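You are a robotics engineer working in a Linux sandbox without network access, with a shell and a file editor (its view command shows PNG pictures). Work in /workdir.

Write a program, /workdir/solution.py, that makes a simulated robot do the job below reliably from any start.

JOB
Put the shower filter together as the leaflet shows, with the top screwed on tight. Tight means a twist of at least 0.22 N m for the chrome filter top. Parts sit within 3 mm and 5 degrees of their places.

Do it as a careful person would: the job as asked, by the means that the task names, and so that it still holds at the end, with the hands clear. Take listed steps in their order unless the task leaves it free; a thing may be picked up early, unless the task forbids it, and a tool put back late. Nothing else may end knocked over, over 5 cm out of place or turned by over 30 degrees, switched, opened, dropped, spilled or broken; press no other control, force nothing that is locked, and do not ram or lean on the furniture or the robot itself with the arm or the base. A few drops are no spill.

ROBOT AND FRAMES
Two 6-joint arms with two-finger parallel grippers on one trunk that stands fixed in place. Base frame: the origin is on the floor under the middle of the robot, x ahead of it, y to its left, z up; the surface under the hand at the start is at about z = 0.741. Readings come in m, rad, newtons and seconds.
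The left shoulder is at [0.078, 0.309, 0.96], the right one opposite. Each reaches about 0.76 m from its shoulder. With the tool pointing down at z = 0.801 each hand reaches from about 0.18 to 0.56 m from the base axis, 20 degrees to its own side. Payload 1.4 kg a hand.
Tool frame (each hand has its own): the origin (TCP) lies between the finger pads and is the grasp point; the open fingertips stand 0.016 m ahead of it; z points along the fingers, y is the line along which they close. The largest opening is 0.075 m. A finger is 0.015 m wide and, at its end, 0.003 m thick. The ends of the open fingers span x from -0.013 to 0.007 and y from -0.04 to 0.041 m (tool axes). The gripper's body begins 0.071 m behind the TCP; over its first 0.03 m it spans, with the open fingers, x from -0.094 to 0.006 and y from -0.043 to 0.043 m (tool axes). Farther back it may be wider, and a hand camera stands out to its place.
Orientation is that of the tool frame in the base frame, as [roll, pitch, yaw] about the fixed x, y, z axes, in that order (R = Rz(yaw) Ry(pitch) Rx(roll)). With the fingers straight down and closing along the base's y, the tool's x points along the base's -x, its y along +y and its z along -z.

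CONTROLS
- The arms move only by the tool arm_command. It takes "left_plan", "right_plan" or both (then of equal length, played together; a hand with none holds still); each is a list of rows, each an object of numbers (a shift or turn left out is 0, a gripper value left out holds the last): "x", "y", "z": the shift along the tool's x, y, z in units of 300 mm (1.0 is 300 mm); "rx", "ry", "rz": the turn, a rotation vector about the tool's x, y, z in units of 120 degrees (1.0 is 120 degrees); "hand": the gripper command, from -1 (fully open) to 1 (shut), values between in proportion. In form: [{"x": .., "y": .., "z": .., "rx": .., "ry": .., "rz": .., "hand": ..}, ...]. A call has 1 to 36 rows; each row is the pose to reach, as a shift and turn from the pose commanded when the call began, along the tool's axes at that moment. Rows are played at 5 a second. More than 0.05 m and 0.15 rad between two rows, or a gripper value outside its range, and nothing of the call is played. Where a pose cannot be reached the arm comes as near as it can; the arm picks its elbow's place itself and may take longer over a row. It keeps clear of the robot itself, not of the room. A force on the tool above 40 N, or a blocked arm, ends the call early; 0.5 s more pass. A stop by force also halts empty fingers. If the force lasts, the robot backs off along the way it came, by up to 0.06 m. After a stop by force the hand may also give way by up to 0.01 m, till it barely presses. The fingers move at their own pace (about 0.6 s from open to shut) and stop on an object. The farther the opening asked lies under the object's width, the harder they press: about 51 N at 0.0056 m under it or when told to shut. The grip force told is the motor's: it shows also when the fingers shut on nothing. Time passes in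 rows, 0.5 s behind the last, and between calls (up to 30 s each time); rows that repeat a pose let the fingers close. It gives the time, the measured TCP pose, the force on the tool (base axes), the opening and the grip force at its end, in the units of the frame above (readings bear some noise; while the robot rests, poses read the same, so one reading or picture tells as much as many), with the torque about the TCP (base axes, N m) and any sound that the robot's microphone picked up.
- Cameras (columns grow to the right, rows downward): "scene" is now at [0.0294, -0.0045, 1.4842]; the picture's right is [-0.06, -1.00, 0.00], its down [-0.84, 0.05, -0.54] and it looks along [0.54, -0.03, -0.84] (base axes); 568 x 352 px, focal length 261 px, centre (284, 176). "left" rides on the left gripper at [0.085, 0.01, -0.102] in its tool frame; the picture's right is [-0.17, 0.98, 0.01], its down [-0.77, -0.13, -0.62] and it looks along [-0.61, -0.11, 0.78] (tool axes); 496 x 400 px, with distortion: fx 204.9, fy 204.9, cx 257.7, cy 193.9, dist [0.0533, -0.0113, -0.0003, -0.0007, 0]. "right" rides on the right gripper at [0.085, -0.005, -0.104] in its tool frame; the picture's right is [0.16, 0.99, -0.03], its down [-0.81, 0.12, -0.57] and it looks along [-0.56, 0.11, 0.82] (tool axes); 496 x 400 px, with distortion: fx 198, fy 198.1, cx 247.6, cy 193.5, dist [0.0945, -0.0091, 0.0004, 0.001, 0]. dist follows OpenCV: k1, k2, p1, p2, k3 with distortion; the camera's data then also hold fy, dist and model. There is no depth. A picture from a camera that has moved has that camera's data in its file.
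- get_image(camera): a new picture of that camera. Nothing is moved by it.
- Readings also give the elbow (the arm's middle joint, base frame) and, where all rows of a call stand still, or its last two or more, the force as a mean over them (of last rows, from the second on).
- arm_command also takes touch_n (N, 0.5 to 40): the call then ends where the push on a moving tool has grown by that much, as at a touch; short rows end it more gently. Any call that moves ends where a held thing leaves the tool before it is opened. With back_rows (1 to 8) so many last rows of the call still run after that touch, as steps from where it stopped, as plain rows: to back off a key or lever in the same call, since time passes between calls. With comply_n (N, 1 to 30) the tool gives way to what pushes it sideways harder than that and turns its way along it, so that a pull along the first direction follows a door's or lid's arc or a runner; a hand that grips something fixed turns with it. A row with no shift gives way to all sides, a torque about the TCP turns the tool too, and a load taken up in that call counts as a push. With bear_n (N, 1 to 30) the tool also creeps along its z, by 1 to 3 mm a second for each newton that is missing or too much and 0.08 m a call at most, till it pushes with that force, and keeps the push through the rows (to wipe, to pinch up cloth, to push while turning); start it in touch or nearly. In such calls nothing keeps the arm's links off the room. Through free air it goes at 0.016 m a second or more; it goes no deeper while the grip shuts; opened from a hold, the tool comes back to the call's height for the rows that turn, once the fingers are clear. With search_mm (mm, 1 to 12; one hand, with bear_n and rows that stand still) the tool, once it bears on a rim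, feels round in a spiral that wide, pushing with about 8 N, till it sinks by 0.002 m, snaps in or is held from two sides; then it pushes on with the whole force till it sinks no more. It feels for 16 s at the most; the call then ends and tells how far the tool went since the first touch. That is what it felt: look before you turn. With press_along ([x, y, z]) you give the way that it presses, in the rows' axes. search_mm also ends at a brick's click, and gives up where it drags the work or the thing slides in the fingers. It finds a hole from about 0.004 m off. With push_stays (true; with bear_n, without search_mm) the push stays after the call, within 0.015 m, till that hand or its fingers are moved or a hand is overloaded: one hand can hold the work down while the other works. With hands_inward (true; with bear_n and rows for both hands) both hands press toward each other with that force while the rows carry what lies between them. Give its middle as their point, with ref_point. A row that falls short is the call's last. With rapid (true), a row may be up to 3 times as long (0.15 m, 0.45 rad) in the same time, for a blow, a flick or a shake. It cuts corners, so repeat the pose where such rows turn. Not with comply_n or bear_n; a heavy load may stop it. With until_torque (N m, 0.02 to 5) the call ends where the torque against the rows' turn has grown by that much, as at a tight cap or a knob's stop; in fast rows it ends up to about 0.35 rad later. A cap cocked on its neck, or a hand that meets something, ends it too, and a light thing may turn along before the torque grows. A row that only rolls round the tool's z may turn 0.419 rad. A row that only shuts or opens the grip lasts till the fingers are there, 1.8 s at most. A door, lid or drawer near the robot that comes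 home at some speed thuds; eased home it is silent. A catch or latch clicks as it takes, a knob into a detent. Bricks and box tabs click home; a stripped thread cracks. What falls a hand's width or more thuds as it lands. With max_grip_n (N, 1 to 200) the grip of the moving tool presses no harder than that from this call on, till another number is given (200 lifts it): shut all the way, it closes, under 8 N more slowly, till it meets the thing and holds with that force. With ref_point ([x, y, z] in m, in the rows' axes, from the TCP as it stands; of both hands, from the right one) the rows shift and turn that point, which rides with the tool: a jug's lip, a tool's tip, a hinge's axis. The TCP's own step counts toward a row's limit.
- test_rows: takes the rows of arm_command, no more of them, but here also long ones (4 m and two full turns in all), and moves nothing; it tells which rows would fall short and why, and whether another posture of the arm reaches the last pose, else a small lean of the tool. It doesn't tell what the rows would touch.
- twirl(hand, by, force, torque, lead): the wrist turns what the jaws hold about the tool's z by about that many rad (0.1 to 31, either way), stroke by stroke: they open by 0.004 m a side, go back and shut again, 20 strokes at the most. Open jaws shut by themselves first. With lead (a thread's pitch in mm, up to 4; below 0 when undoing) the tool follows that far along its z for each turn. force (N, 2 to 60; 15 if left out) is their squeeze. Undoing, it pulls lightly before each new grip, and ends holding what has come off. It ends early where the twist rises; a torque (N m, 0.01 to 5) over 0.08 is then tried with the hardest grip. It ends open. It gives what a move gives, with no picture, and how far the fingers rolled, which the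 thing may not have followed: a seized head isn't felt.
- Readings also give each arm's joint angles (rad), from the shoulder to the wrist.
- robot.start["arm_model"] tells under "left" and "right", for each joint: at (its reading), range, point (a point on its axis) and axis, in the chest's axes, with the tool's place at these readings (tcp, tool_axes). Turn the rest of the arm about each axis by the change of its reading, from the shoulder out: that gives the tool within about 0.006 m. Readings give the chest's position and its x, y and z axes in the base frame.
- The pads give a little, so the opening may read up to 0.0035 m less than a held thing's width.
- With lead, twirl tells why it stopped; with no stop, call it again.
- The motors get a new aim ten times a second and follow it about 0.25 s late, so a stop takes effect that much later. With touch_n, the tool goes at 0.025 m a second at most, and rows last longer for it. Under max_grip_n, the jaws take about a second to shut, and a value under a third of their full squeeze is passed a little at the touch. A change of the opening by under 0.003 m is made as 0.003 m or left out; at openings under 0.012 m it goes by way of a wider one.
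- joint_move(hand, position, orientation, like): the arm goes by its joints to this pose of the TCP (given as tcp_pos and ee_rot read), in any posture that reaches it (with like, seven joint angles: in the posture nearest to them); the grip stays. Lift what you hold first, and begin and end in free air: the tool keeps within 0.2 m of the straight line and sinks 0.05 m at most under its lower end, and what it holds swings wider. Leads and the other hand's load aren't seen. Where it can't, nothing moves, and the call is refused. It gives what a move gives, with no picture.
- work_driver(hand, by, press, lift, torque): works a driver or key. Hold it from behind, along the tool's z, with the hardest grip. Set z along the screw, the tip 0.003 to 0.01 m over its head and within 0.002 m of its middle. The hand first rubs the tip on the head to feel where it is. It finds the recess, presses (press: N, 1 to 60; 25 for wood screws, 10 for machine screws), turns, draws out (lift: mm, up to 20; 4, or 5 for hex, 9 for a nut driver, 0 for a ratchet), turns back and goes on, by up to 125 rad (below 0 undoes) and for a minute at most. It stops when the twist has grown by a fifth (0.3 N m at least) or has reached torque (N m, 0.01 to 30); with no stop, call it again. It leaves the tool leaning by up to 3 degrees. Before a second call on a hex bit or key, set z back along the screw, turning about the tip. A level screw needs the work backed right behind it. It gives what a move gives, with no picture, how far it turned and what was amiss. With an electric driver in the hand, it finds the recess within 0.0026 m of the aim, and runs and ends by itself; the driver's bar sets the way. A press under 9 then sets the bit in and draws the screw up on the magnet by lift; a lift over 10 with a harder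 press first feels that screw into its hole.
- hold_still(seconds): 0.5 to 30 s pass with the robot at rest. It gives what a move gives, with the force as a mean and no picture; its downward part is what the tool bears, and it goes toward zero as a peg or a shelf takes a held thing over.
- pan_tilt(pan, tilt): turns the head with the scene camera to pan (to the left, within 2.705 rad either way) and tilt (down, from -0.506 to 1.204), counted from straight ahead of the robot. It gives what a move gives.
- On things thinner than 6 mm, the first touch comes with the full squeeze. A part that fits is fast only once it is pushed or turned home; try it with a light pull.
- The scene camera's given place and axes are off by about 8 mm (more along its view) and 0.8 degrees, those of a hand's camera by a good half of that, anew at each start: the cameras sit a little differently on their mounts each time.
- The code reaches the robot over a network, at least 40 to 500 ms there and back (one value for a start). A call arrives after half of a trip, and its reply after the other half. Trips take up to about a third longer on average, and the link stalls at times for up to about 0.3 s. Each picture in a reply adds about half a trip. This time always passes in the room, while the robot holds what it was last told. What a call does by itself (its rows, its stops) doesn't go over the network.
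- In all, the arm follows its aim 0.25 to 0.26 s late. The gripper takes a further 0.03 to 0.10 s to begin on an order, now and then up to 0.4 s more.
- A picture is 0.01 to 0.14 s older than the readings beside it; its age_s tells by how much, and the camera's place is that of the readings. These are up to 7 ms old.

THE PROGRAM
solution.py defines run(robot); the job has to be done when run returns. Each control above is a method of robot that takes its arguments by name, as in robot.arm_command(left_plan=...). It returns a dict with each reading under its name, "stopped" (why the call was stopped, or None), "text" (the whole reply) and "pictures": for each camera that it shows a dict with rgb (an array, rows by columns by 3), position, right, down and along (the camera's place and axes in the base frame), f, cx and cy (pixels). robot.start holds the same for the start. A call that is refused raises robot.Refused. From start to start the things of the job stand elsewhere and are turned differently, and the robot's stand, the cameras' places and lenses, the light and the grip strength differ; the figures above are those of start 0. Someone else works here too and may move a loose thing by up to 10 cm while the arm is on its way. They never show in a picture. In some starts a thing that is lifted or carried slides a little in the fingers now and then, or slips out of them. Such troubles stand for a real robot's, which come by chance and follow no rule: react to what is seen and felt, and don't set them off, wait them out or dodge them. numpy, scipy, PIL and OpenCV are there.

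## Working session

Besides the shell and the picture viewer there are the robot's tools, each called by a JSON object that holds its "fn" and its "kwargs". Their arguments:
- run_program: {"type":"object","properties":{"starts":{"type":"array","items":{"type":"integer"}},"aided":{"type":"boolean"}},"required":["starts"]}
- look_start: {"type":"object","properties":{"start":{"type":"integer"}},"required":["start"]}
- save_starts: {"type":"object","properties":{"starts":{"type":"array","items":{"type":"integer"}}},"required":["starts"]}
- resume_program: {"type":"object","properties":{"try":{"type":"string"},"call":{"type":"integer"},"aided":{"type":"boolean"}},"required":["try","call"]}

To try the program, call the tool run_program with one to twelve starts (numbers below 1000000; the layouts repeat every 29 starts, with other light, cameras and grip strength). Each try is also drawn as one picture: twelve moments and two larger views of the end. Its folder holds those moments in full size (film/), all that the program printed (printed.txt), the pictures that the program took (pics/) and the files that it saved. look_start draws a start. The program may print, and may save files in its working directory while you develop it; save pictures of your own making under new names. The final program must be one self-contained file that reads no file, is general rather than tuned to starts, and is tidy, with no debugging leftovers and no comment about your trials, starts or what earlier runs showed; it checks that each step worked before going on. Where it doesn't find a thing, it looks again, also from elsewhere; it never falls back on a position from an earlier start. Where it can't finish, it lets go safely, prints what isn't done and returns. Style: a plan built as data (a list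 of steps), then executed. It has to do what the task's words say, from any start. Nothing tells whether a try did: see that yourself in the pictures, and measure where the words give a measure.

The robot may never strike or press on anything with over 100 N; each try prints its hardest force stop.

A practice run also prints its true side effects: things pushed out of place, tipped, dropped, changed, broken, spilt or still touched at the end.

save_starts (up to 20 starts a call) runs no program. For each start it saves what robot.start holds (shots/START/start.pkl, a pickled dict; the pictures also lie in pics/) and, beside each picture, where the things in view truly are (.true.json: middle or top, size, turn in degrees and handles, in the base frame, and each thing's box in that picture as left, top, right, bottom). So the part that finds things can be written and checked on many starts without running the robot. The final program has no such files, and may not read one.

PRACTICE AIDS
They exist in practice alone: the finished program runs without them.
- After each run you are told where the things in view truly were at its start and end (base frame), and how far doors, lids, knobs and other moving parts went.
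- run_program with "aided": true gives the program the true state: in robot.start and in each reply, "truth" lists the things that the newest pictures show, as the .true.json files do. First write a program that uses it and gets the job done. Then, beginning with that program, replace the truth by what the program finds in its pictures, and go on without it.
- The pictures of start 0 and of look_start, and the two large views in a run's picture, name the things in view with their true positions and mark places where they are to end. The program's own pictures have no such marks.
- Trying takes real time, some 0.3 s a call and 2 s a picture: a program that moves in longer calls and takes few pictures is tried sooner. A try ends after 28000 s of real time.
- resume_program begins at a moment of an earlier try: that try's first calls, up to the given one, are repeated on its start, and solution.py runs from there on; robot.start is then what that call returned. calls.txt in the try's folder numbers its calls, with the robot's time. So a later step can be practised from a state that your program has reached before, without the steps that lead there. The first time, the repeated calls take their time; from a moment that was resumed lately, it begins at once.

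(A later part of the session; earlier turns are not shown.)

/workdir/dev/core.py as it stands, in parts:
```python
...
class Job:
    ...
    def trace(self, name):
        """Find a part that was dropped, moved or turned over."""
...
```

{"fn": "run_program", "kwargs": {"starts": [22,23,24,25], "aided": true}}

```text
start 22: the program ran to its end; ended at 1232 s after 461 calls; force stops 0; side effects: the hand isn't clear of filter foot; picture: runs/042_start22/film.png
truly, at the start (base frame, m): chrome filter foot middle [0.539, 0.029, 0.785], turned 175.0 degrees; blue sealing washer middle [0.493, -0.109, 0.747], turned 66.0 degrees; mineral cartridge middle [0.524, 0.219, 0.749], turned 99.0 degrees; cotton cartridge middle [0.449, 0.207, 0.749], turned 37.0 degrees; carbon cartridge middle [0.572, 0.189, 0.749], turned 160.0 degrees; clear filter shell middle [0.562, -0.091, 0.771], turned 103.0 degrees; chrome filter top middle [0.492, -0.196, 0.756], turned 20.0 degrees; blue cartridge tray middle [0.514, 0.251, 0.738], turned -91.0 degrees
truly, at the end (base frame, m): chrome filter foot middle [0.316, 0.004, 0.785], turned 103.0 degrees; blue sealing washer middle [0.316, 0.004, 0.754], turned 126.0 degrees; mineral cartridge middle [0.523, 0.224, 0.749], turned 96.0 degrees; cotton cartridge middle [0.449, 0.207, 0.749], turned 37.0 degrees; carbon cartridge middle [0.572, 0.189, 0.749], turned 160.0 degrees; clear filter shell middle [0.564, -0.085, 0.774], turned 68.0 degrees; chrome filter top middle [0.392, -0.017, 0.751], turned -95.0 degrees; green filter tray middle [0.542, -0.155, 0.738], turned -83.0 degrees; blue cartridge tray middle [0.514, 0.251, 0.738], turned -91.0 degrees; filter leaflet middle [0.766, 0.024,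 0.858], turned -78.0 degrees
fetch mineral: the mineral slipped out of the fingers
lay top: the top slipped out of the fingers
lay top: the top slipped out of the fingers

start 23: the program ran to its end; ended at 894 s after 389 calls; force stops 0; side effects: the hand isn't clear of filter top; picture: runs/042_start23/film.png
truly, at the start (base frame, m): chrome filter foot middle [0.43, -0.023, 0.789], turned 30.0 degrees; blue sealing washer middle [0.48, -0.18, 0.753], turned 89.0 degrees; carbon cartridge middle [0.558, 0.181, 0.754], turned -54.0 degrees; mineral cartridge middle [0.495, 0.233, 0.754], turned 54.0 degrees; cotton cartridge middle [0.523, 0.104, 0.754], turned 45.0 degrees; clear filter shell middle [0.562, -0.221, 0.776], turned 16.0 degrees; chrome filter top middle [0.453, -0.251, 0.762], turned -127.0 degrees; green filter tray middle [0.513, -0.235, 0.744], turned -101.0 degrees
truly, at the end (base frame, m): chrome filter foot middle [0.31, 0.006, 0.789], turned 14.0 degrees; blue sealing washer middle [0.31, 0.006, 0.759], turned 91.0 degrees; carbon cartridge middle [0.558, 0.181, 0.754], turned -54.0 degrees; mineral cartridge middle [0.496, 0.229, 0.754], turned 88.0 degrees; cotton cartridge middle [0.523, 0.105, 0.754], turned 45.0 degrees; clear filter shell middle [0.562, -0.216, 0.776], turned -78.0 degrees; chrome filter top middle [0.453, -0.251, 0.762], turned -127.0 degrees; green filter tray middle [0.512, -0.235, 0.744], turned -101.0 degrees; blue cartridge tray middle [0.526, 0.167, 0.744], turned -110.0 degrees; filter leaflet middle [0.761, 0.049, 0.862], turned -99.0 degrees
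fetch mineral: something is in the way of the left fingers
fetch mineral: something is in the way of the left fingers

start 24: the program ran to its end; ended at 1043 s after 403 calls; force stops 0; side effects: the hand isn't clear of filter top; picture: runs/042_start24/film.png
truly, at the start (base frame, m): chrome filter foot middle [0.514, -0.123, 0.794], turned -68.0 degrees; blue sealing washer middle [0.454, -0.24, 0.756], turned 95.0 degrees; cotton cartridge middle [0.607, 0.121, 0.757], turned -154.0 degrees; carbon cartridge middle [0.62, 0.18, 0.757], turned 89.0 degrees; mineral cartridge middle [0.52, 0.162, 0.757], turned -67.0 degrees; clear filter shell middle [0.547, -0.239, 0.78], turned -153.0 degrees; chrome filter top middle [0.527, -0.34, 0.765], turned -62.0 degrees; green filter tray middle [0.486, -0.286, 0.746], turned -99.0 degrees
truly, at the end (base frame, m): chrome filter foot middle [0.32, -0.004, 0.794], turned -135.0 degrees; blue sealing washer middle [0.32, -0.004, 0.762], turned 136.0 degrees; cotton cartridge middle [0.607, 0.121, 0.757], turned -154.0 degrees; carbon cartridge middle [0.62, 0.18, 0.757], turned 89.0 degrees; mineral cartridge middle [0.524, 0.164, 0.757], turned -68.0 degrees; clear filter shell middle [0.42, -0.334, 0.784], turned -163.0 degrees; chrome filter top middle [0.527, -0.335, 0.765], turned -116.0 degrees; green filter tray middle [0.486, -0.286, 0.746], turned -99.0 degrees; filter leaflet middle [0.755, -0.133, 0.868], turned -105.0 degrees
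fetch foot: the foot is no longer where it was
lay shell: the shell is no longer where it was
lay shell: a pose is out of reach
lay shell: the shell is no longer where it was

start 25: the program ran to its end; ended at 1138 s after 438 calls; force stops 0; side effects: the hand isn't clear of filter shell; picture: runs/042_start25/film.png
truly, at the start (base frame, m): chrome filter foot middle [0.497, -0.124, 0.793], turned 75.0 degrees; blue sealing washer middle [0.426, -0.207, 0.756], turned -116.0 degrees; carbon cartridge middle [0.596, 0.097, 0.758], turned 177.0 degrees; mineral cartridge middle [0.499, 0.117, 0.758], turned 47.0 degrees; cotton cartridge middle [0.568, 0.191, 0.758], turned 151.0 degrees; clear filter shell middle [0.512, -0.241, 0.78], turned 169.0 degrees; chrome filter top middle [0.47, -0.305, 0.766], turned -33.0 degrees; green filter tray middle [0.461, -0.262, 0.748], turned -103.0 degrees; blue cartridge tray middle [0.534, 0.161, 0.748], turned -87.0 degrees
truly, at the end (base frame, m): chrome filter foot middle [0.32, 0.002, 0.793], turned -147.0 degrees; blue sealing washer middle [0.319, 0.002, 0.763], turned -89.0 degrees; carbon cartridge middle [0.597, 0.098, 0.758], turned 177.0 degrees; mineral cartridge middle [0.503, 0.113, 0.758], turned 53.0 degrees; cotton cartridge middle [0.569, 0.192, 0.758], turned 150.0 degrees; clear filter shell middle [0.517, -0.233, 0.78], turned 164.0 degrees; chrome filter top middle [0.465, -0.307, 0.766], turned -75.0 degrees; green filter tray middle [0.461, -0.262, 0.748], turned -103.0 degrees; filter leaflet middle [0.734, -0.009, 0.864], turned -99.0 degrees; blue cartridge tray middle [0.535, 0.162, 0.748], turned -88.0 degrees
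fetch top: something is in the way of the right fingers
```

```bash
cd /workdir && cat > dev/rs.sh <<'E'
for d in runs/$1_start*; do echo == $d; grep -E "LAID|FETCHED|SETBACK|ident| put|  >|END" $d/trace.txt | sed -E 's/ y-?[0-9.]+//g; s/\. / /g; s/\.\]/]/g; s/is no longer where it was/gone/; s/SETBACK the/S/; s/\.[0-9]//g' | cut -c1-95; done
E
sh dev/rs.sh 042
```

```text
== runs/042_start22
42 LAID foot [382 295 738]
48 ident foot [546 31] 3 m31 [516 -1 827] t137 T [288 268 774] t65
56 ident foot [320 280] 3 m97 [342 273 761] t66 T [288 268 774] t65
70 put
82 ident foot [310 150] 3 m91 [323 144 737] t3 T [318 142 785] t0
96 FETCHED foot
96 put
125 LAID washer [377 -271 738]
131 ident washer [500 -107] 3 m22 [491 -105 770] t93 T [367 -274 735] t0
139 ident washer [360 -250] 3 m109 [374 -273 742] t3 T [367 -274 735] t0
154 FETCHED washer
201 LAID shell [413 -32 737]
207 ident shell [568 -88] 3 m55 [584 -78 757] t48 T [378 -57 765] t0
215 ident shell [570 -80] 3 m55 [598 -85 755] t49 T [378 -57 765] t0
221 ident shell [360 -40] 3 m68 [383 -56 739] t0 T [378 -57 765] t0
227 ident shell [420 -50] 3 m50 [381 -52 730] t0 T [378 -57 765] t0
243 FETCHED shell
264 LAID mineral [383 92 737]
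270 ident mineral [528 220] 3 m19 [544 191 761] t68 T [365 102 743] t0
278 ident mineral [360 110] 3 m102 [371 96 739] t14 T [365 102 743] t0
292 FETCHED mineral
293 S mineral slipped out of the fingers min[49 98 19] t0
301 ident mineral [370 100] 3 m63 [423 126 751] t24 T [416 129 743] t0
309 ident mineral [520 230] 3 m15 [540 191 765] t62 T [416 129 743] t0
315 ident mineral [410 140] 3 m102 [420 126 739] t0 T [416 129 743] t0
331 FETCHED mineral
352 S top slipped out of the fingers top[179 -200 23] t1
360 ident top [496 -199] 3 m28 [469 -210 779] t146 T [431 -136 761] t22
368 ident top [500 -180] 3 m29 [469 -213 773] t146 T [431 -136 761] t22
374 ident top [420 -110] 3 m107 [445 -137 748] t23 T [431 -136 761] t22
392 S top slipped out of the fingers top[113 -135 6] t22
402 ident top [444 -137] 3 m44 [461 -117 770] t134 T [392 -17 751] t0
410 ident top [500 -180] 3 m28 [471 -213 784] t175 T [392 -17 751] t0
417 ident top [380 0] 3 m106 [394 -17 741] t0 T [392 -17 751] t0
436 LAID top [378 -73 737]
442 ident top [397 -17] 3 m97 [441 -27 736] t0 T [437 -27 751] t0
457 FETCHED top
461 END was[0 0 20] t0 min[207 220 6] t0 car[256 185 6] t0 cot[133 203 6] t0 foo[316 4 732] t0 
== runs/042_start23
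43 LAID foot [384 -154 739]
49 ident foot [433 -26] 3 m31 [447 18 822] t141 T [316 -202 779] t65
57 ident foot [330 -190] 3 m89 [358 -179 758] t66 T [316 -202 779] t65
72 put
84 ident foot [310 -150] 3 m96 [304 -154 732] t0 T [299 -150 789] t0
98 FETCHED foot
98 put
125 LAID washer [397 -106 739]
131 ident washer [483 -185] 3 m22 [455 -173 769] t78 T [389 -103 739] t0
139 ident washer [460 -180] 3 m26 [446 -183 773] t92 T [389 -103 739] t0
145 ident washer [370 -100] 3 m108 [388 -107 743] t2 T [389 -103 739] t0
162 FETCHED washer
209 LAID shell [461 -131 738]
215 ident shell [565 -225] 3 m20 [544 -201 777] t79 T [446 -124 777] t21
223 ident shell [560 -230] 3 m20 [575 -215 774] t46 T [446 -124 777] t21
229 ident shell [420 -130] 3 m74 [455 -141 744] t19 T [446 -124 777] t21
235 ident shell [480 -130] 3 m86 [454 -140 748] t20 T [446 -124 777] t21
248 FETCHED shell
271 LAID mineral [450 66 739]
277 ident mineral [499 229] 3 m28 [473 256 766] t91 T [456 67 748] t0
285 ident mineral [470 230] 3 m25 [467 259 776] t83 T [456 67 748] t0
291 ident mineral [430 60] 3 m100 [458 61 741] t0 T [456 67 748] t0
300 SETBACK something is in the way of the left fingers
312 SETBACK something is in the way of the left fingers
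329 FETCHED mineral
351 LAID top [449 -24 739]
357 ident top [455 -255] 3 m38 [444 -283 772] t170 T [456 -13 755] t0
365 ident top [440 -250] 3 m40 [441 -285 777] t169 T [456 -13 755] t0
371 ident top [430 -20] 3 m112 [460 -17 738] t1 T [456 -13 755] t0
385 FETCHED top
389 END was[0 0 19] t0 min[186 223 6] t0 car[248 175 6] t0 cot[213 99 6] t0 foo[310 6 737] t0 t
== runs/042_start24
45 LAID foot [451 -76 739]
51 ident foot [513 -121] 3 m23 [544 -162 841] t142 T [385 -149 783] t65
59 ident foot [420 -140] 3 m82 [430 -126 757] t66 T [385 -149 783] t65
61 S foot gone foo[385 -149 721] t65
77 put
89 ident foot [310 -150] 3 m63 [314 -150 733] t3 T [314 -150 794] t0
97 ident foot [510 -120] 3 m23 [538 -161 844] t144 T [314 -150 794] t0
103 ident foot [290 -140] 3 m61 [314 -150 734] t4 T [314 -150 794] t0
109 ident foot [350 -150] 3 m87 [314 -149 740] t0 T [314 -150 794] t0
122 FETCHED foot
122 put
150 LAID washer [411 -14 739]
156 ident washer [455 -239] 3 m15 [431 -230 785] t87 T [421 -11 742] t0
164 ident washer [460 -240] 3 m22 [420 -226 764] t96 T [421 -11 742] t0
170 ident washer [420 -10] 3 m107 [420 -12 744] t2 T [421 -11 742] t0
187 FETCHED washer
224 S shell gone she[227 -235 7] t0
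234 ident shell [200 320] 3 m29 [174 314 762] t60 T [547 -239 780] t0
235 SETBACK a pose is out of reach
245 ident shell [200 330] 3 m35 [164 304 769] t19 T [547 -239 780] t0
251 ident shell [380 470] 3 m34 [399 495 756] t42 T [547 -239 780] t0
257 ident shell [500 470] 3 m34 [501 474 767] t45 T [547 -239 780] t0
272 S shell gone she[227 -235 7] t0
287 FETCHED shell
309 LAID mineral [478 290 739]
315 ident mineral [518 162] 3 m28 [490 202 764] t82 T [447 284 750] t0
323 ident mineral [520 150] 3 m19 [488 179 779] t90 T [447 284 750] t0
329 ident mineral [440 270] 3 m96 [447 285 740] t4 T [447 284 750] t0
343 FETCHED mineral
365 LAID top [469 -241 738]
371 ident top [526 -340] 3 m31 [500 -345 773] t112 T [452 -243 767] t0
379 ident top [540 -350] 3 m30 [494 -346 780] t129 T [452 -243 767] t0
385 ident top [460 -250] 3 m112 [453 -240 746] t0 T [452 -243 767] t0
399 FETCHED top
403 END was[0 0 21] t0 min[204 168 7] t0 car[300 184 7] t0 cot[287 125 7] t0 foo[320 -4 739] t0
== runs/042_start25
51 LAID foot [447 -48 742]
57 ident foot [495 -122] 3 m37 [452 -160 849] t158 T [239 -18 763] t108
65 ident foot [500 -130] 3 m40 [460 -156 834] t139 T [239 -18 763] t108
71 ident foot [210 -10] 3 m54 [200 17 780] t107 T [239 -18 763] t108
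77 ident foot [440 -140] 3 m44 [402 -157 809] t115 T [239 -18 763] t108
93 put
105 ident foot [310 -150] 3 m55 [319 -146 735] t1 T [321 -148 793] t0
113 ident foot [500 -130] 3 m34 [534 -173 820] t136 T [321 -148 793] t0
119 ident foot [320 -160] 3 m63 [320 -146 737] t0 T [321 -148 793] t0
125 ident foot [440 -140] 3 m40 [418 -159 806] t114 T [321 -148 793] t0
140 FETCHED foot
140 put
167 LAID washer [389 -230 741]
173 ident washer [423 -208] 3 m103 [388 -230 757] t3 T [391 -228 756] t0
190 FETCHED washer
241 LAID shell [414 -102 741]
247 ident shell [508 -243] 3 m24 [494 -219 779] t66 T [345 -144 768] t90
255 ident shell [350 -150] 3 m73 [369 -130 769] t90 T [345 -144 768] t90
261 ident shell [520 -250] 3 m27 [493 -223 782] t49 T [345 -144 768] t90
267 ident shell [580 -270] 3 m16 [619 -269 784] t83 T [345 -144 768] t90
281 put
293 ident shell [310 -150] 3 m109 [310 -153 741] t2 T [315 -152 774] t0
308 FETCHED shell
330 LAID mineral [442 28 741]
336 ident mineral [495 114] 3 m24 [436 98 769] t84 T [438 37 752] t0
344 ident mineral [500 110] 3 m20 [461 125 778] t92 T [438 37 752] t0
350 ident mineral [430 30] 3 m102 [433 36 743] t0 T [438 37 752] t0
366 FETCHED mineral
388 LAID top [410 -99 741]
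394 ident top [466 -305] 3 m39 [491 -333 787] t147 T [387 -115 760] t0
402 ident top [480 -320] 3 m32 [480 -316 788] t136 T [387 -115 760] t0
408 ident top [380 -120] 3 m101 [381 -115 743] t0 T [387 -115 760] t0
418 SETBACK something is in the way of the right fingers
434 FETCHED top
438 END was[-1 0 20] t0 min[183 111 6] t0 car[277 96 6] t0 cot[249 190 6] t0 foo[320 2 741] t0 
```

```bash
cd /workdir && ls && wc -l src/*.py && cat dev/build.sh && cat src/h_run.py
```

```text
__pycache__
dev
pics
runs
shots
solution.py
src
start0
view
   76 src/a_head.py
   96 src/b_parts.py
  156 src/c_picture.py
   35 src/d_leaflet.py
  315 src/e_arm.py
  266 src/f_world.py
  522 src/g_job.py
   43 src/h_run.py
 1509 total
cd /workdir; cat src/[a-h]_*.py > dev/core.py; cat dev/core.py dev/dbg.py > solution.py; python3 -m py_compile solution.py
# ---------------------------------------------------------------- the plan

PLAN = [
    ("get the arms ready", Job.prepare),
    ("read the leaflet", Job.read_leaflet),
    ("find the parts", Job.survey),
    ("stand the foot where both hands reach it", Job.place_foot),
    ("put in the washer", Job.add, 2),
    ("put on the first cartridge", Job.add, 3),
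    ("put on the second cartridge", Job.add, 4),
    ("put on the third cartridge", Job.add, 5),
    ("put on the shell", Job.add, 6),
    ("put on the top", Job.add, 7),
    ("run the top down its thread", Job.run_down),
    ("tighten the top", Job.tighten),
    ("stand the filter on the table", Job.set_down),
    ("take the hands away", Job.withdraw),
]
TRIES = 8


def carry_out(job, what, action, *details):
    for attempt in range(TRIES):
        job.setbacks = attempt
        try:
            if attempt:
                job.recover()
            action(job, *details)
            return True
        except (Setback, job.robot.Refused) as trouble:
            print(f"{what}: {trouble}")
    return False


def run(robot):
    job = Job(robot)
    for index, step in enumerate(PLAN):
        if not carry_out(job, *step):
            carry_out(job, "let go", Job.recover)
            carry_out(job, *PLAN[-1])
            print("Not done:", "; ".join(what for what, *_ in PLAN[index:]))
            return
    print("The filter is together and its top is tight.")
```

```bash
cd /workdir && sed -n 1,420p src/g_job.py
```

```text
# ---------------------------------------------------------------- the job

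# Where the left hand looks from (the right one mirrors it): x, y, z, heading, lean.
LOOKOUTS = [(0.39, 0.20, 0.97, -0.15, 0.05), (0.42, 0.08, 0.94, 0.45, 0.15),
            (0.44, 0.31, 0.94, -0.70, 0.10), (0.35, 0.14, 0.93, -0.30, 0.35)]
FAR_LOOKOUTS = [(0.30, 0.08, 0.97, -0.7, 0.0), (0.33, 0.36, 0.97, 0.2, 0.0), (0.50, 0.15, 0.93, -0.3, 0.3)]
CLOSE_VIEWS = [(-0.8, 0.35), (0, 0), (0.8, 0.35), (0, 0.55), (0.5, 0.55), (-0.5, 0.55), (0.8, 0), (-0.8, 0)]  # swing, lean
MOST_LEAN = (-0.55, 0.85)  # before the palm or the camera meets the table
GRIP_LEANS = (*MOST_LEAN, -0.3, 0, 0.2, 0.35, 0.5, 0.65)
LEAN_COSTS = [(-3.2, 140), (-0.55, 13), (0.05, 8), (0.35, 0), (0.85, 4), (3.2, 120)]  # once the part is upright
WORK_SPOTS = [(0.325, 0), (0.31, 0), (0.31, 0.03), (0.31, -0.03), (0.29, 0)]
SPARE_SPOTS = [(0.31, 0.15), (0.325, 0.11), (0.31, -0.15)]
CLEARANCE = 0.026     # over things on the way, most of which a rising arm lags by
FINGER_ROOM = 0.016   # how much wider than a part the fingers open
STROKE = 3.0          # rad
PRESS = 20            # N on the top, so that the foot doesn't turn along on the table
SNUG = 0.17           # N m as read, more than it takes to turn the top freely
TILT = 0.72           # of the filter between the two hands
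TIGHT = 0.5           # N m as read, of which up to 0.15 is the wrist's own friction
WRISTS_STIFFNESS = 6  # N m / rad, one hand against the other


class Job:
    def __init__(self, robot):
        self.robot = robot
        self.left, self.right = self.arms = Arm(robot, "left"), Arm(robot, "right")
        self.busy = self.left  # the arm that may be over the table
        self.world = World(self.arms)
        self.panels = {2: "washer", 6: "shell", 7: "top"}
        self.levels = {}  # of the parts that are on the foot, mm over its base
        self.setbacks = 0  # in the present step
        self.before = None  # the table as the head saw it before this step
        self.last_touch = None  # where a part was last taken up or put down

    # getting about

    def other(self, arm):
        return self.right if arm is self.left else self.left

    def travel(self, arm, place, axes):
        """Go to a pose, over whatever is on the way, with the other arm out of the way."""
        self.park(self.other(arm))
        self.busy = arm
        self.cross(arm, place, axes)

    def park(self, arm):
        if length(arm.pose()[0] - arm.rest_pose()[0]) > 0.06:
            try:
                self.cross(arm, *arm.rest_pose())
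            except Setback:
                arm.reset()

    def cross(self, arm, place, axes):
        """Swing an arm to a pose, clear of what stands on the way; a load is carried low."""
        hull, origin, goal = arm.hull(arm.opening), arm.pose()[0], arm.posture(place, axes)[0]
        if arm.load:
            around = self.world.size(self.world.parts[arm.load.name].shape.hull)
            hull = np.vstack([hull, arm.load.base + around @ arm.load.axes.T])
        steps = np.arange(2 + int(max(length(place - origin) / 0.022, abs(goal - arm.joints).max() / 0.13)))
        way = [arm.true_chain(joints)[:2] for joints in np.linspace(arm.joints, goal, len(steps))]
        needed = np.array([at[2] + CLEARANCE - self.world.headroom(at + hull @ tool.T) for at, tool in way])
        heights = (needed - 0.03 * (abs(steps - steps[:, None]) - 1).clip(0)).max(1)
        heights = heights.clip(min(origin[2], place[2]) if arm.load else [max(at[2], place[2]) for at, _ in way])
        arm.follow([arm.posture(np.r_[at[:2], z], tool)[0] for (at, tool), z in zip(way, heights)] + [goal])
        arm.trim = np.array([0, 0, -4 * MM])

    def glance(self, arm, place, axes, wanted=()):
        """Look from a pose; gives the picture with the known parts left out."""
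        self.travel(arm, place, axes)
        picture = self.world.look(arm, wanted)[1]
        self.world.hide(PARTS, picture)
        return picture

    def search(self, names, lookouts, thorough=False):
        """Look for parts from one place after another, until they are found or, if thorough, from all."""
        arms, pictures = sorted(self.arms, key=lambda arm: arm is not self.busy), []
        for arm, (x, y, z, heading, lean) in itertools.product(arms, lookouts):
            missing = [name for name in names if name not in self.world.spots]
            if missing or thorough:
                pose = np.array([x, arm.side * y, z]), tool_axes(arm.side * heading, lean)
                pictures.append(self.glance(arm, *pose, missing))
        return pictures

    def overview(self):
        for arm in self.arms:
            self.park(arm)
        return Picture(self.robot.get_image(camera="scene")["pictures"]["scene"])

    def take_stock(self):
        if not self.setbacks:
            self.before, self.last_touch = self.overview(), None

    def likely_places(self):
        """Where a part may be that went astray in this step."""
        if self.last_touch is not None:
            yield self.last_touch
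        if self.before is not None:
            yield from self.world.changes(self.before, self.overview())

    def views_of(self, place):
        """Pictures of a place on the table from three sides."""
        arm = min(self.arms, key=lambda arm: length(place - arm.pivots[0]))
        stances = [tool_axes(arm.heading(place) + swing, lean) for swing, lean in CLOSE_VIEWS]
        poses = [(np.r_[place[:2], self.world.table + 0.025] - axes @ [0.035, 0, 0.135], axes) for axes in stances]
        return [self.glance(arm, *pose) for pose in [pose for pose in poses if arm.reaches(*pose)][:3]]

    def trace(self, name):
        """Find a part that was dropped, moved or turned over."""
        enough, best = 0.4, None
        for place in self.likely_places():
            merit, match = self.world.identify(name, place, self.views_of(place))
            if merit > enough:
                enough, best = merit, match
            if merit > 0.75:
                break
        if best:
            self.world.new_spot(name, best.base, best.axes)

    def spot(self, name):
        """Where a part is; if that isn't known, it is sought."""
        spots = self.world.spots
        if name not in spots:
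            self.trace(name)
        pictures = self.search([name], LOOKOUTS[:3]) + self.search([name], FAR_LOOKOUTS)
        if name not in spots and not self.world.scan(name, pictures, SLACK, 0.45):
            raise Setback(f"the {name} is nowhere to be seen")
        return spots[name]

    def watch(self, arm, name):
        """Look at a part that should be before the hand; it is a setback if it has gone from there."""
        before = self.world.spots[name].base
        seen, picture = self.world.look(arm, [name])
        if name not in seen:
            del self.world.spots[name]
        if name not in seen or length(self.world.spots[name].base - before) > 0.015:
            raise Setback(f"the {name} is no longer where it was")
        return picture

    # handling one part

    def holder(self, name):
        return next((arm for arm in self.arms if arm.load and arm.load.name == name), None)

    def opening_for(self, name):
        return np.clip(self.world.size(self.world.parts[name].width) + FINGER_ROOM, 0.05, WIDE)

    def grip_place(self, name, axes):
        """Where the tool has to be to grip a part with these axes."""
        spot, level = self.world.spots[name], PARTS[name].fingertips
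        if name == "washer" and spot.base[2] < self.world.table + TRAY_RIM - 3.5 * MM:
            level = -1  # it is off its ribs, so the fingertips have to graze what it lies on
        elif name != "washer" and self.setbacks > 1:
            level += 3  # clear of a tray's rim
        corner = 6 * abs(axes[2, 0])  # a leaning fingertip's corner is this much lower than its middle
        return spot.base + (level * spot.axes[:, 2] + (corner - 9 * min(1 - spot.axes[2, 2], 1)) * UP) * MM - axes @ FINGERTIPS

    def choose_grip(self, name):
        """The arm and tool axes that reach a part, square to it and with room around the hand."""
        spot, choices = self.spot(name), []
        favourite = 0.7 * np.sin(2 * self.setbacks)  # what failed isn't tried in the same way
        for arm, swing, lean in itertools.product(self.arms, np.arange(-1.8, 1.9, 0.2), GRIP_LEANS):
            axes = tool_axes(arm.heading(spot.base) + swing, lean)
            place, axis = self.grip_place(name, axes), spot.axes[:, 2] @ axes
            room = self.world.room(place + arm.hull(self.opening_for(name)) @ axes.T, but=name)
            cost = (max(0, 12 - room / MM) + 2 * abs(swing - favourite) + 10 * length(spot.base - arm.pivots[0])
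                    + 60 * abs(axis[1]) + np.interp(lean_around(axis), *zip(*LEAN_COSTS)))
            choices.append((cost, arm, place, axes))
        for _, arm, place, axes in sorted(choices, key=lambda choice: choice[0]):
            beyond = 0.012 * unit(place - arm.pivots[0])
            if all(arm.reaches(place + shift, axes) for shift in (0, beyond, beyond + 0.05 * UP)):
                return arm, axes
        raise Setback(f"the {name} is out of reach")

    def close_in(self, arm, place, axes):
        """Bring the open fingers around something, the last of the way in a step of its own."""
        away = arm.pose()[0] - place
        if length(away) > 10 * MM:
            arm.reach(place + 6 * MM * unit(away), axes)
        if length(away) > 2 * MM and length(arm.reach(place, axes, within=1.2 * MM, tries=3)) > 6 * MM:
            raise Setback(f"something is in the way of the {arm.hand} fingers")

    def grip(self, arm, width, squeeze):
        """Shut the fingers on something of this nominal width."""
        arm.shut(squeeze)
        if not -6 * MM < arm.opening - self.world.size(width) < 3 * MM:
            raise Setback(f"the {arm.hand} fingers didn't get the hold they should")

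    def lift(self, name):
        """Grip a part and lift it a little; gives the arm that has it."""
        arm, axes = self.choose_grip(name)
        part, spot = self.world.parts[name], self.world.spots[name]
        top = spot.base[2] + self.world.size(part.shape.hull @ spot.axes[2]).max()
        over = (top - (self.grip_place(name, axes) + axes @ FINGERTIPS)[2] + 2 * MM) * UP
        self.travel(arm, self.grip_place(name, axes) + over + 0.035 * UP + 0.03 * unit(axes[:, 0] * [1, 1, 0]), axes)
        self.watch(arm, name)
        arm.reach(self.grip_place(name, axes) + over + 0.008 * UP, axes, 3 * MM, tries=2)
        self.watch(arm, name)
        arm.open(self.opening_for(name))
        self.close_in(arm, self.grip_place(name, axes), axes)
        self.watch(arm, name)
        self.grip(arm, part.width, part.squeeze)
        spot = self.world.spots.pop(name)
        load = arm.load = Load(name, arm.opening, spot.base, spot.axes, *arm.pose())
        load.centre()
        self.last_touch = spot.base
        if name == "washer":  # the rubber gives, which would make it seem farther off than it is
            picture, (base, stance) = arm.photograph(), load.pose(*arm.pose())
            match = picture.search(part, self.world.scale, [(base, stance)], 3 * MM, 4 * MM)
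            load.squash = np.clip(length(base - picture.eye) / length(match.base - picture.eye), 0.95, 1)
        arm.rise(0.02)
        self.world.look(arm)
        return arm

    def pick(self, name):
        """Gives an arm that has this part in a grip fit to hold it upright; a fallen part is stood up first."""
        for _ in range(4):
            arm = self.holder(name) or self.lift(name)
            if 0.1 < arm.load.lean < 0.8:
                return arm
            self.put(arm, SPARE_SPOTS)
        raise Setback(f"the {name} won't stand")

    def upright_at(self, arm, base):
        """The tool's pose that stands its load there, as nearly upright as the hand can lean."""
        axes = tool_axes(arm.heading(base), np.mean(MOST_LEAN))
        change = levelling(axes @ arm.load.axes[:, 2])
        tilt = max(length(change) - np.ptp(MOST_LEAN) / 2, 0)
        axes = turn(change - tilt * unit(change)) @ axes
        return base + self.world.size(self.world.parts[arm.load.name].shape.drop(tilt)) * UP - axes @ arm.load.base, axes

    def let_go(self, arm):
        arm.relax()
        arm.open()

    def put(self, arm, places):
        """Put the load down on the first of some places that is free and in reach."""
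        base = max((np.array([x, arm.side * y, self.world.table]) for x, y in places), key=lambda base: (
            arm.reaches(*self.upright_at(arm, base)), min(self.world.room(base[None]), 0.06)))
        self.travel(arm, *self.upright_at(arm, base + 0.025 * UP))
        self.world.look(arm)
        arm.reach(*self.upright_at(arm, base + 0.01 * UP))
        arm.move(*self.upright_at(arm, base - 0.004 * UP), pace=0.003)
        self.let_go(arm)
        self.last_touch = base

    def stand(self, arm):
        """Put the foot where both hands reach it, and see that it stays."""
        self.put(arm, WORK_SPOTS)
        self.world.new_spot("foot", self.last_touch)
        self.inspect("foot")

    def stand_up_filter(self):
        if self.spot("foot").tilt:
            self.put(self.lift("foot"), WORK_SPOTS + SPARE_SPOTS)
            raise Setback("the filter had fallen over")

    def inspect(self, name):
        """Look at a part from its side."""
        base, arm = self.spot(name).base, self.busy
        heading = np.clip(arm.heading(base) - 0.25 * arm.side, -1.3, 1.3)
        place, axes = base + turn(heading * UP) @ [-0.065, 0, 0.095], tool_axes(heading, 0.5)
        self.travel(arm, place if arm.reaches(place, axes) else place + 0.03 * UP, axes)
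        return self.watch(arm, name)

    # building the stack

    def on_rod(self, level):
        spot = self.spot("foot")
        if spot.tilt:
            raise Setback("the foot doesn't stand")
        return spot.base + self.world.size(level) * UP

    def seat(self, name):
        """The level at which a part comes to rest."""
        below = [level + PARTS[other].shape.height for other, level in self.levels.items() if other != name]
        if name == "top":
            return TOP_LOOSE
        return min(below) if name == "shell" else max(below, default=CUP_FLOOR)

    def note_level(self, name, level):
        """From now on the foot is known by its outline with this part on it, or with no level, without it."""
        self.levels = {other: at for other, at in {**self.levels, name: level}.items() if at is not None}
        shape = PARTS["foot"].shape
        for other, at in self.levels.items():
            shape = shape.carrying(PARTS[other].shape, at)
        self.world.parts["foot"] = replace(PARTS["foot"], shape=shape, crispness=0.4, width=PARTS["shell"].width)

    def level_seen(self, name, expected):
        """The level at which a part shows on the rod, or None."""
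        self.note_level(name, expected)
        try:
            self.world.new_spot("foot", self.on_rod(0))
            picture, rises = self.inspect("foot"), np.arange(-8, ROD_TIP + 1 - expected, 0.5)
        finally:
            self.note_level(name, None)
        merits = picture.merit(PARTS[name], self.on_rod(expected), UPRIGHT, self.world.scale,
                               self.world.size(rises)[:, None] * UP)
        if merits.max() > 0.3:
            self.note_level(name, expected + rises[merits.argmax()])
        return self.levels.get(name)

    def gap_seen(self, picture, base, level):
        """The way from a load's base to a level of the rod, true across the line of sight; and that line."""
        near = np.diag(np.repeat([MM, 0.01], 3))
        foot = picture.fit(self.world.parts["foot"], self.on_rod(0), UPRIGHT, self.world.scale, near)
        goal = foot.base + self.world.size(level) * foot.axes[:, 2] if foot.merit > 0.55 else self.on_rod(level)
        return goal - base, base - picture.eye

    def gap(self, arm, level):
        """That way from both hands' cameras, which see the rod from two sides."""
        picture = self.world.look(arm)[1]
        own, own_ray = self.gap_seen(picture, arm.load.pose(*arm.pose())[0], level)
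        picture = self.watch(self.other(arm), "foot")
        gap, ray = self.gap_seen(picture, self.world.load_from_aside(arm, picture), level)
        across = np.cross(UP, own_ray)
        return gap + ray * ((own - gap) @ across) / (ray @ across)

    def shifted(self, arm, shift):
        return self.upright_at(arm, arm.load.pose(*arm.pose())[0] + shift)

    def align(self, arm, level):
        """Hold the load upright over the rod; gives the gap that is left."""
        gap = self.gap(arm, level)
        for attempt in range(8):
            place, axes = self.shifted(arm, gap)
            arm.swoop(place, axes)
            missing = place - arm.pose()[0]
            gap = self.gap(arm, level)
            arm.add_trim(missing - 0.4 * gap.clip(-2.5 * MM, 2.5 * MM))  # small gaps are partly chance
            if length(gap[:2]) < (0.6 + 0.1 * attempt) * MM and abs(gap[2]) < 3.5 * MM:
                break
        return gap

    def thread(self, arm):
        """Start the load onto the rod, or the shell over the cartridges; tells whether it slides freely."""
        name, other = arm.load.name, self.other(arm)
        mouth = self.seat("cartridge") if name == "shell" else ROD_TIP
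        self.travel(arm, *self.upright_at(arm, self.on_rod(ROD_TIP + 20)))
        heading = other.heading(self.on_rod(0))
        self.cross(other, self.on_rod(0) + turn(heading * UP) @ [-0.16, 0, 0.14], tool_axes(heading, 0.35))
        for _ in range(4):
            arm.sink(8 * MM - self.align(arm, mouth + 5)[2] + self.world.size(5), pace=0.004)
            self.world.new_spot("foot", self.on_rod(0))
            gap = self.gap(arm, mouth)
            free = gap[2] > 3.5 * MM
            if length(gap[:2]) < 3.5 * MM and (free or name == "washer"):  # rubber that catches drops when let go
                return free
            arm.rise(0.02)
            self.world.new_spot("foot", self.on_rod(0))
        raise Setback(f"the {name} won't go on")

    def lower(self, arm):
        """Take the load down as far as it slides, the cup lets the fingers and the rod lets the palm."""
        (place, tool), axes = arm.pose(), self.shifted(arm, 0)[1]
        depth = min(arm.load.pose(place, tool)[0][2] - self.on_rod(self.seat(arm.load.name))[2],
                    (place + finger_outlines(arm.opening)[0] @ tool.T)[:, 2].min() - self.on_rod(CUP_RIM + 2)[2],
                    place[2] + 0.062 - self.on_rod(ROD_TIP)[2])
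        for down in np.linspace(0, depth, 2 + int(abs(depth) / 0.012))[1:]:
            if arm.reach(place - down * UP, axes, pace=0.005)[2] < -5 * MM:
                break

    # screwing

    def take_top(self):
        """Grip the top by its rim from straight above, with the wrist wound back."""
        arm = self.right
        axes = tool_axes(arm.heading(self.on_rod(0)), 0, -STROKE / 2)

        def place():
            return self.on_rod(self.levels["top"] + PARTS["top"].fingertips) - axes @ FINGERTIPS

        self.travel(arm, place() + 0.06 * UP, axes)
        self.watch(arm, "foot")
        arm.reach(place() + 0.02 * UP, axes, tries=2)
        self.watch(arm, "foot")
        self.close_in(arm, place(), axes)
        self.grip(arm, PARTS["top"].width, 200)

    def stroke(self):
        """Press on the top and turn it as far as the wrist goes; tells whether it still ran freely."""
        arm, twists, free = self.right, [0], True
        self.take_top()
        place, axes = arm.pose()
        while free and len(twists) <= 8:
            axes = arm.roll(place, axes, STROKE / 8, PRESS)
            twists.append(arm.twist())
            walked = (arm.pose()[0] - place) * [1, 1, 0]  # as a foot does that turns along
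            free = min(twists[-2:]) < SNUG and length(walked) < 12 * MM
        self.let_go(arm)
        self.world.new_spot("foot", self.on_rod(0) + walked)
        self.note_level("top", max(self.levels["top"] - 1, TOP_HOME))
        arm.rise(0.02)
        return free

    def hold_cup(self):
        """With the left hand, grip the cup of the filter that the right hand holds out."""
        arm, axes = self.left, tool_axes(-np.pi / 2, np.pi / 2 - TILT)
        base, stance = self.right.load.pose(*self.right.pose())
        for gap in (0.07, 0.05):
            arm.reach(base + self.world.size(19) * stance[:, 2] - gap * axes[:, 2], axes, 3 * MM, tries=2)
            match = arm.photograph().search(self.world.parts["foot"], self.world.scale, [(base, stance)], 0.015, 0.012)
            if match.merit < 0.45:
                raise Setback("the left hand doesn't see the filter")
            base, stance = match.base, match.axes
        self.close_in(arm, base + self.world.size(19) * stance[:, 2] - 3 * MM * axes[:, 2], axes)
        self.grip(arm, 60, 200)

    def leave_cup(self):
        self.let_go(self.left)
        place, axes = self.left.pose()
        self.left.move(place - 0.07 * axes[:, 2], axes)

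    def wrench(self):
        """Turn the top against the other hand; tells whether it got tight before the hands came near each other."""
        arm, twists = self.right, [0, 0]
        (place, axes), limit = arm.pose(), arm.joints[5] + 1.2
        while min(twists) < TIGHT and arm.joints[5] + arm.lag()[5] < limit:
            axes = arm.roll(place, axes, max(TIGHT + 0.1 - twists[1], 0) / WRISTS_STIFFNESS)
            twists = [twists[1], arm.twist()]
        arm.relax()
```

```bash
cd /workdir && sed -n 420,530p src/g_job.py
```

```text
        arm.relax()
        return min(twists) >= TIGHT

    def thread_left(self):
        """How far the top is seen to be over the end of its thread, in mm."""
        self.note_level("top", self.level_seen("top", self.levels["top"]) or TOP_LOOSE)
        return self.levels["top"] - TOP_HOME

    # the steps of the plan

    def prepare(self):
        for arm in self.arms:
            arm.reset()
            arm.open()
            arm.photograph()

    def read_leaflet(self):
        for pan, tilt in ((0, 0.85), (0.3, 0.7), (-0.3, 0.7), (0.1, 0.55), (-0.1, 1.0)):
            self.robot.pan_tilt(pan=pan, tilt=tilt)
            order = cartridge_order(self.overview())
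            if order:
                self.panels.update(zip((3, 4, 5), order))
                return
        raise Setback("the leaflet can't be read")

    def survey(self):
        self.search(PARTS, LOOKOUTS, thorough=True)
        for name in PARTS:
            self.spot(name)

    def place_foot(self):
        self.take_stock()
        self.stand(self.pick("foot"))

    def add(self, panel):
        self.take_stock()
        name = self.panels[panel]
        seat, lost = self.seat(name), not self.holder(name) and name not in self.world.spots
        if not lost or self.level_seen(name, seat) is None:
            arm = self.pick(name)
            if self.thread(arm):
                self.lower(arm)
            self.let_go(arm)
        level = self.level_seen(name, seat)
        if level is None or level > seat + 5:
            raise Setback(f"the {name} isn't in its place")
        self.note_level(name, seat)

    def run_down(self):
        stops = 0
        for _ in range(11):
            if not self.stroke():
                stops += 1
                if self.thread_left() <= 0.25 + 0.75 * stops:
                    return
        if self.thread_left() > 2.6:
            raise Setback("the top doesn't go down")

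    def tighten(self):
        self.take_stock()
        arm = self.right
        if not arm.load:
            self.stand_up_filter()
            self.take_top()
            arm.load = Load("foot", arm.opening, self.world.spots.pop("foot").base, UPRIGHT, *arm.pose())
            arm.rise(0.02)
        cup = np.r_[WORK_SPOTS[0], self.world.table + 0.052]
        axes = tool_axes(np.pi / 2, TILT, -0.7)
        arm.move(cup + self.world.size(19) * axes[:, 2] - axes @ arm.load.base + 0.01 * UP, axes)
        self.world.look(arm)
        beside = tool_axes(-np.pi / 2, np.pi / 2 - TILT)
        self.cross(self.left, cup - 0.1 * beside[:, 2], beside)
        self.hold_cup()
        tight = self.wrench()
        self.leave_cup()
        if not tight:
            with suppress(Setback):
                self.set_down()
            self.run_down()
            raise Setback("the top had farther to go")

    def set_down(self):
        if self.right.load:
            self.stand(self.right)
        self.stand_up_filter()
        if self.thread_left() > 2.6:
            raise Setback("the top isn't all the way down")

    def withdraw(self):
        for arm in self.arms:
            if arm.load:
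                self.put(arm, SPARE_SPOTS)
            self.park(arm)

    def recover(self):
        """After a setback, let go of whatever isn't being carried."""
        if length(self.left.pose()[0] - self.right.pose()[0]) < 0.13:
            self.leave_cup()
        self.busy.relax()
        if not self.busy.load:
            self.busy.open()
```

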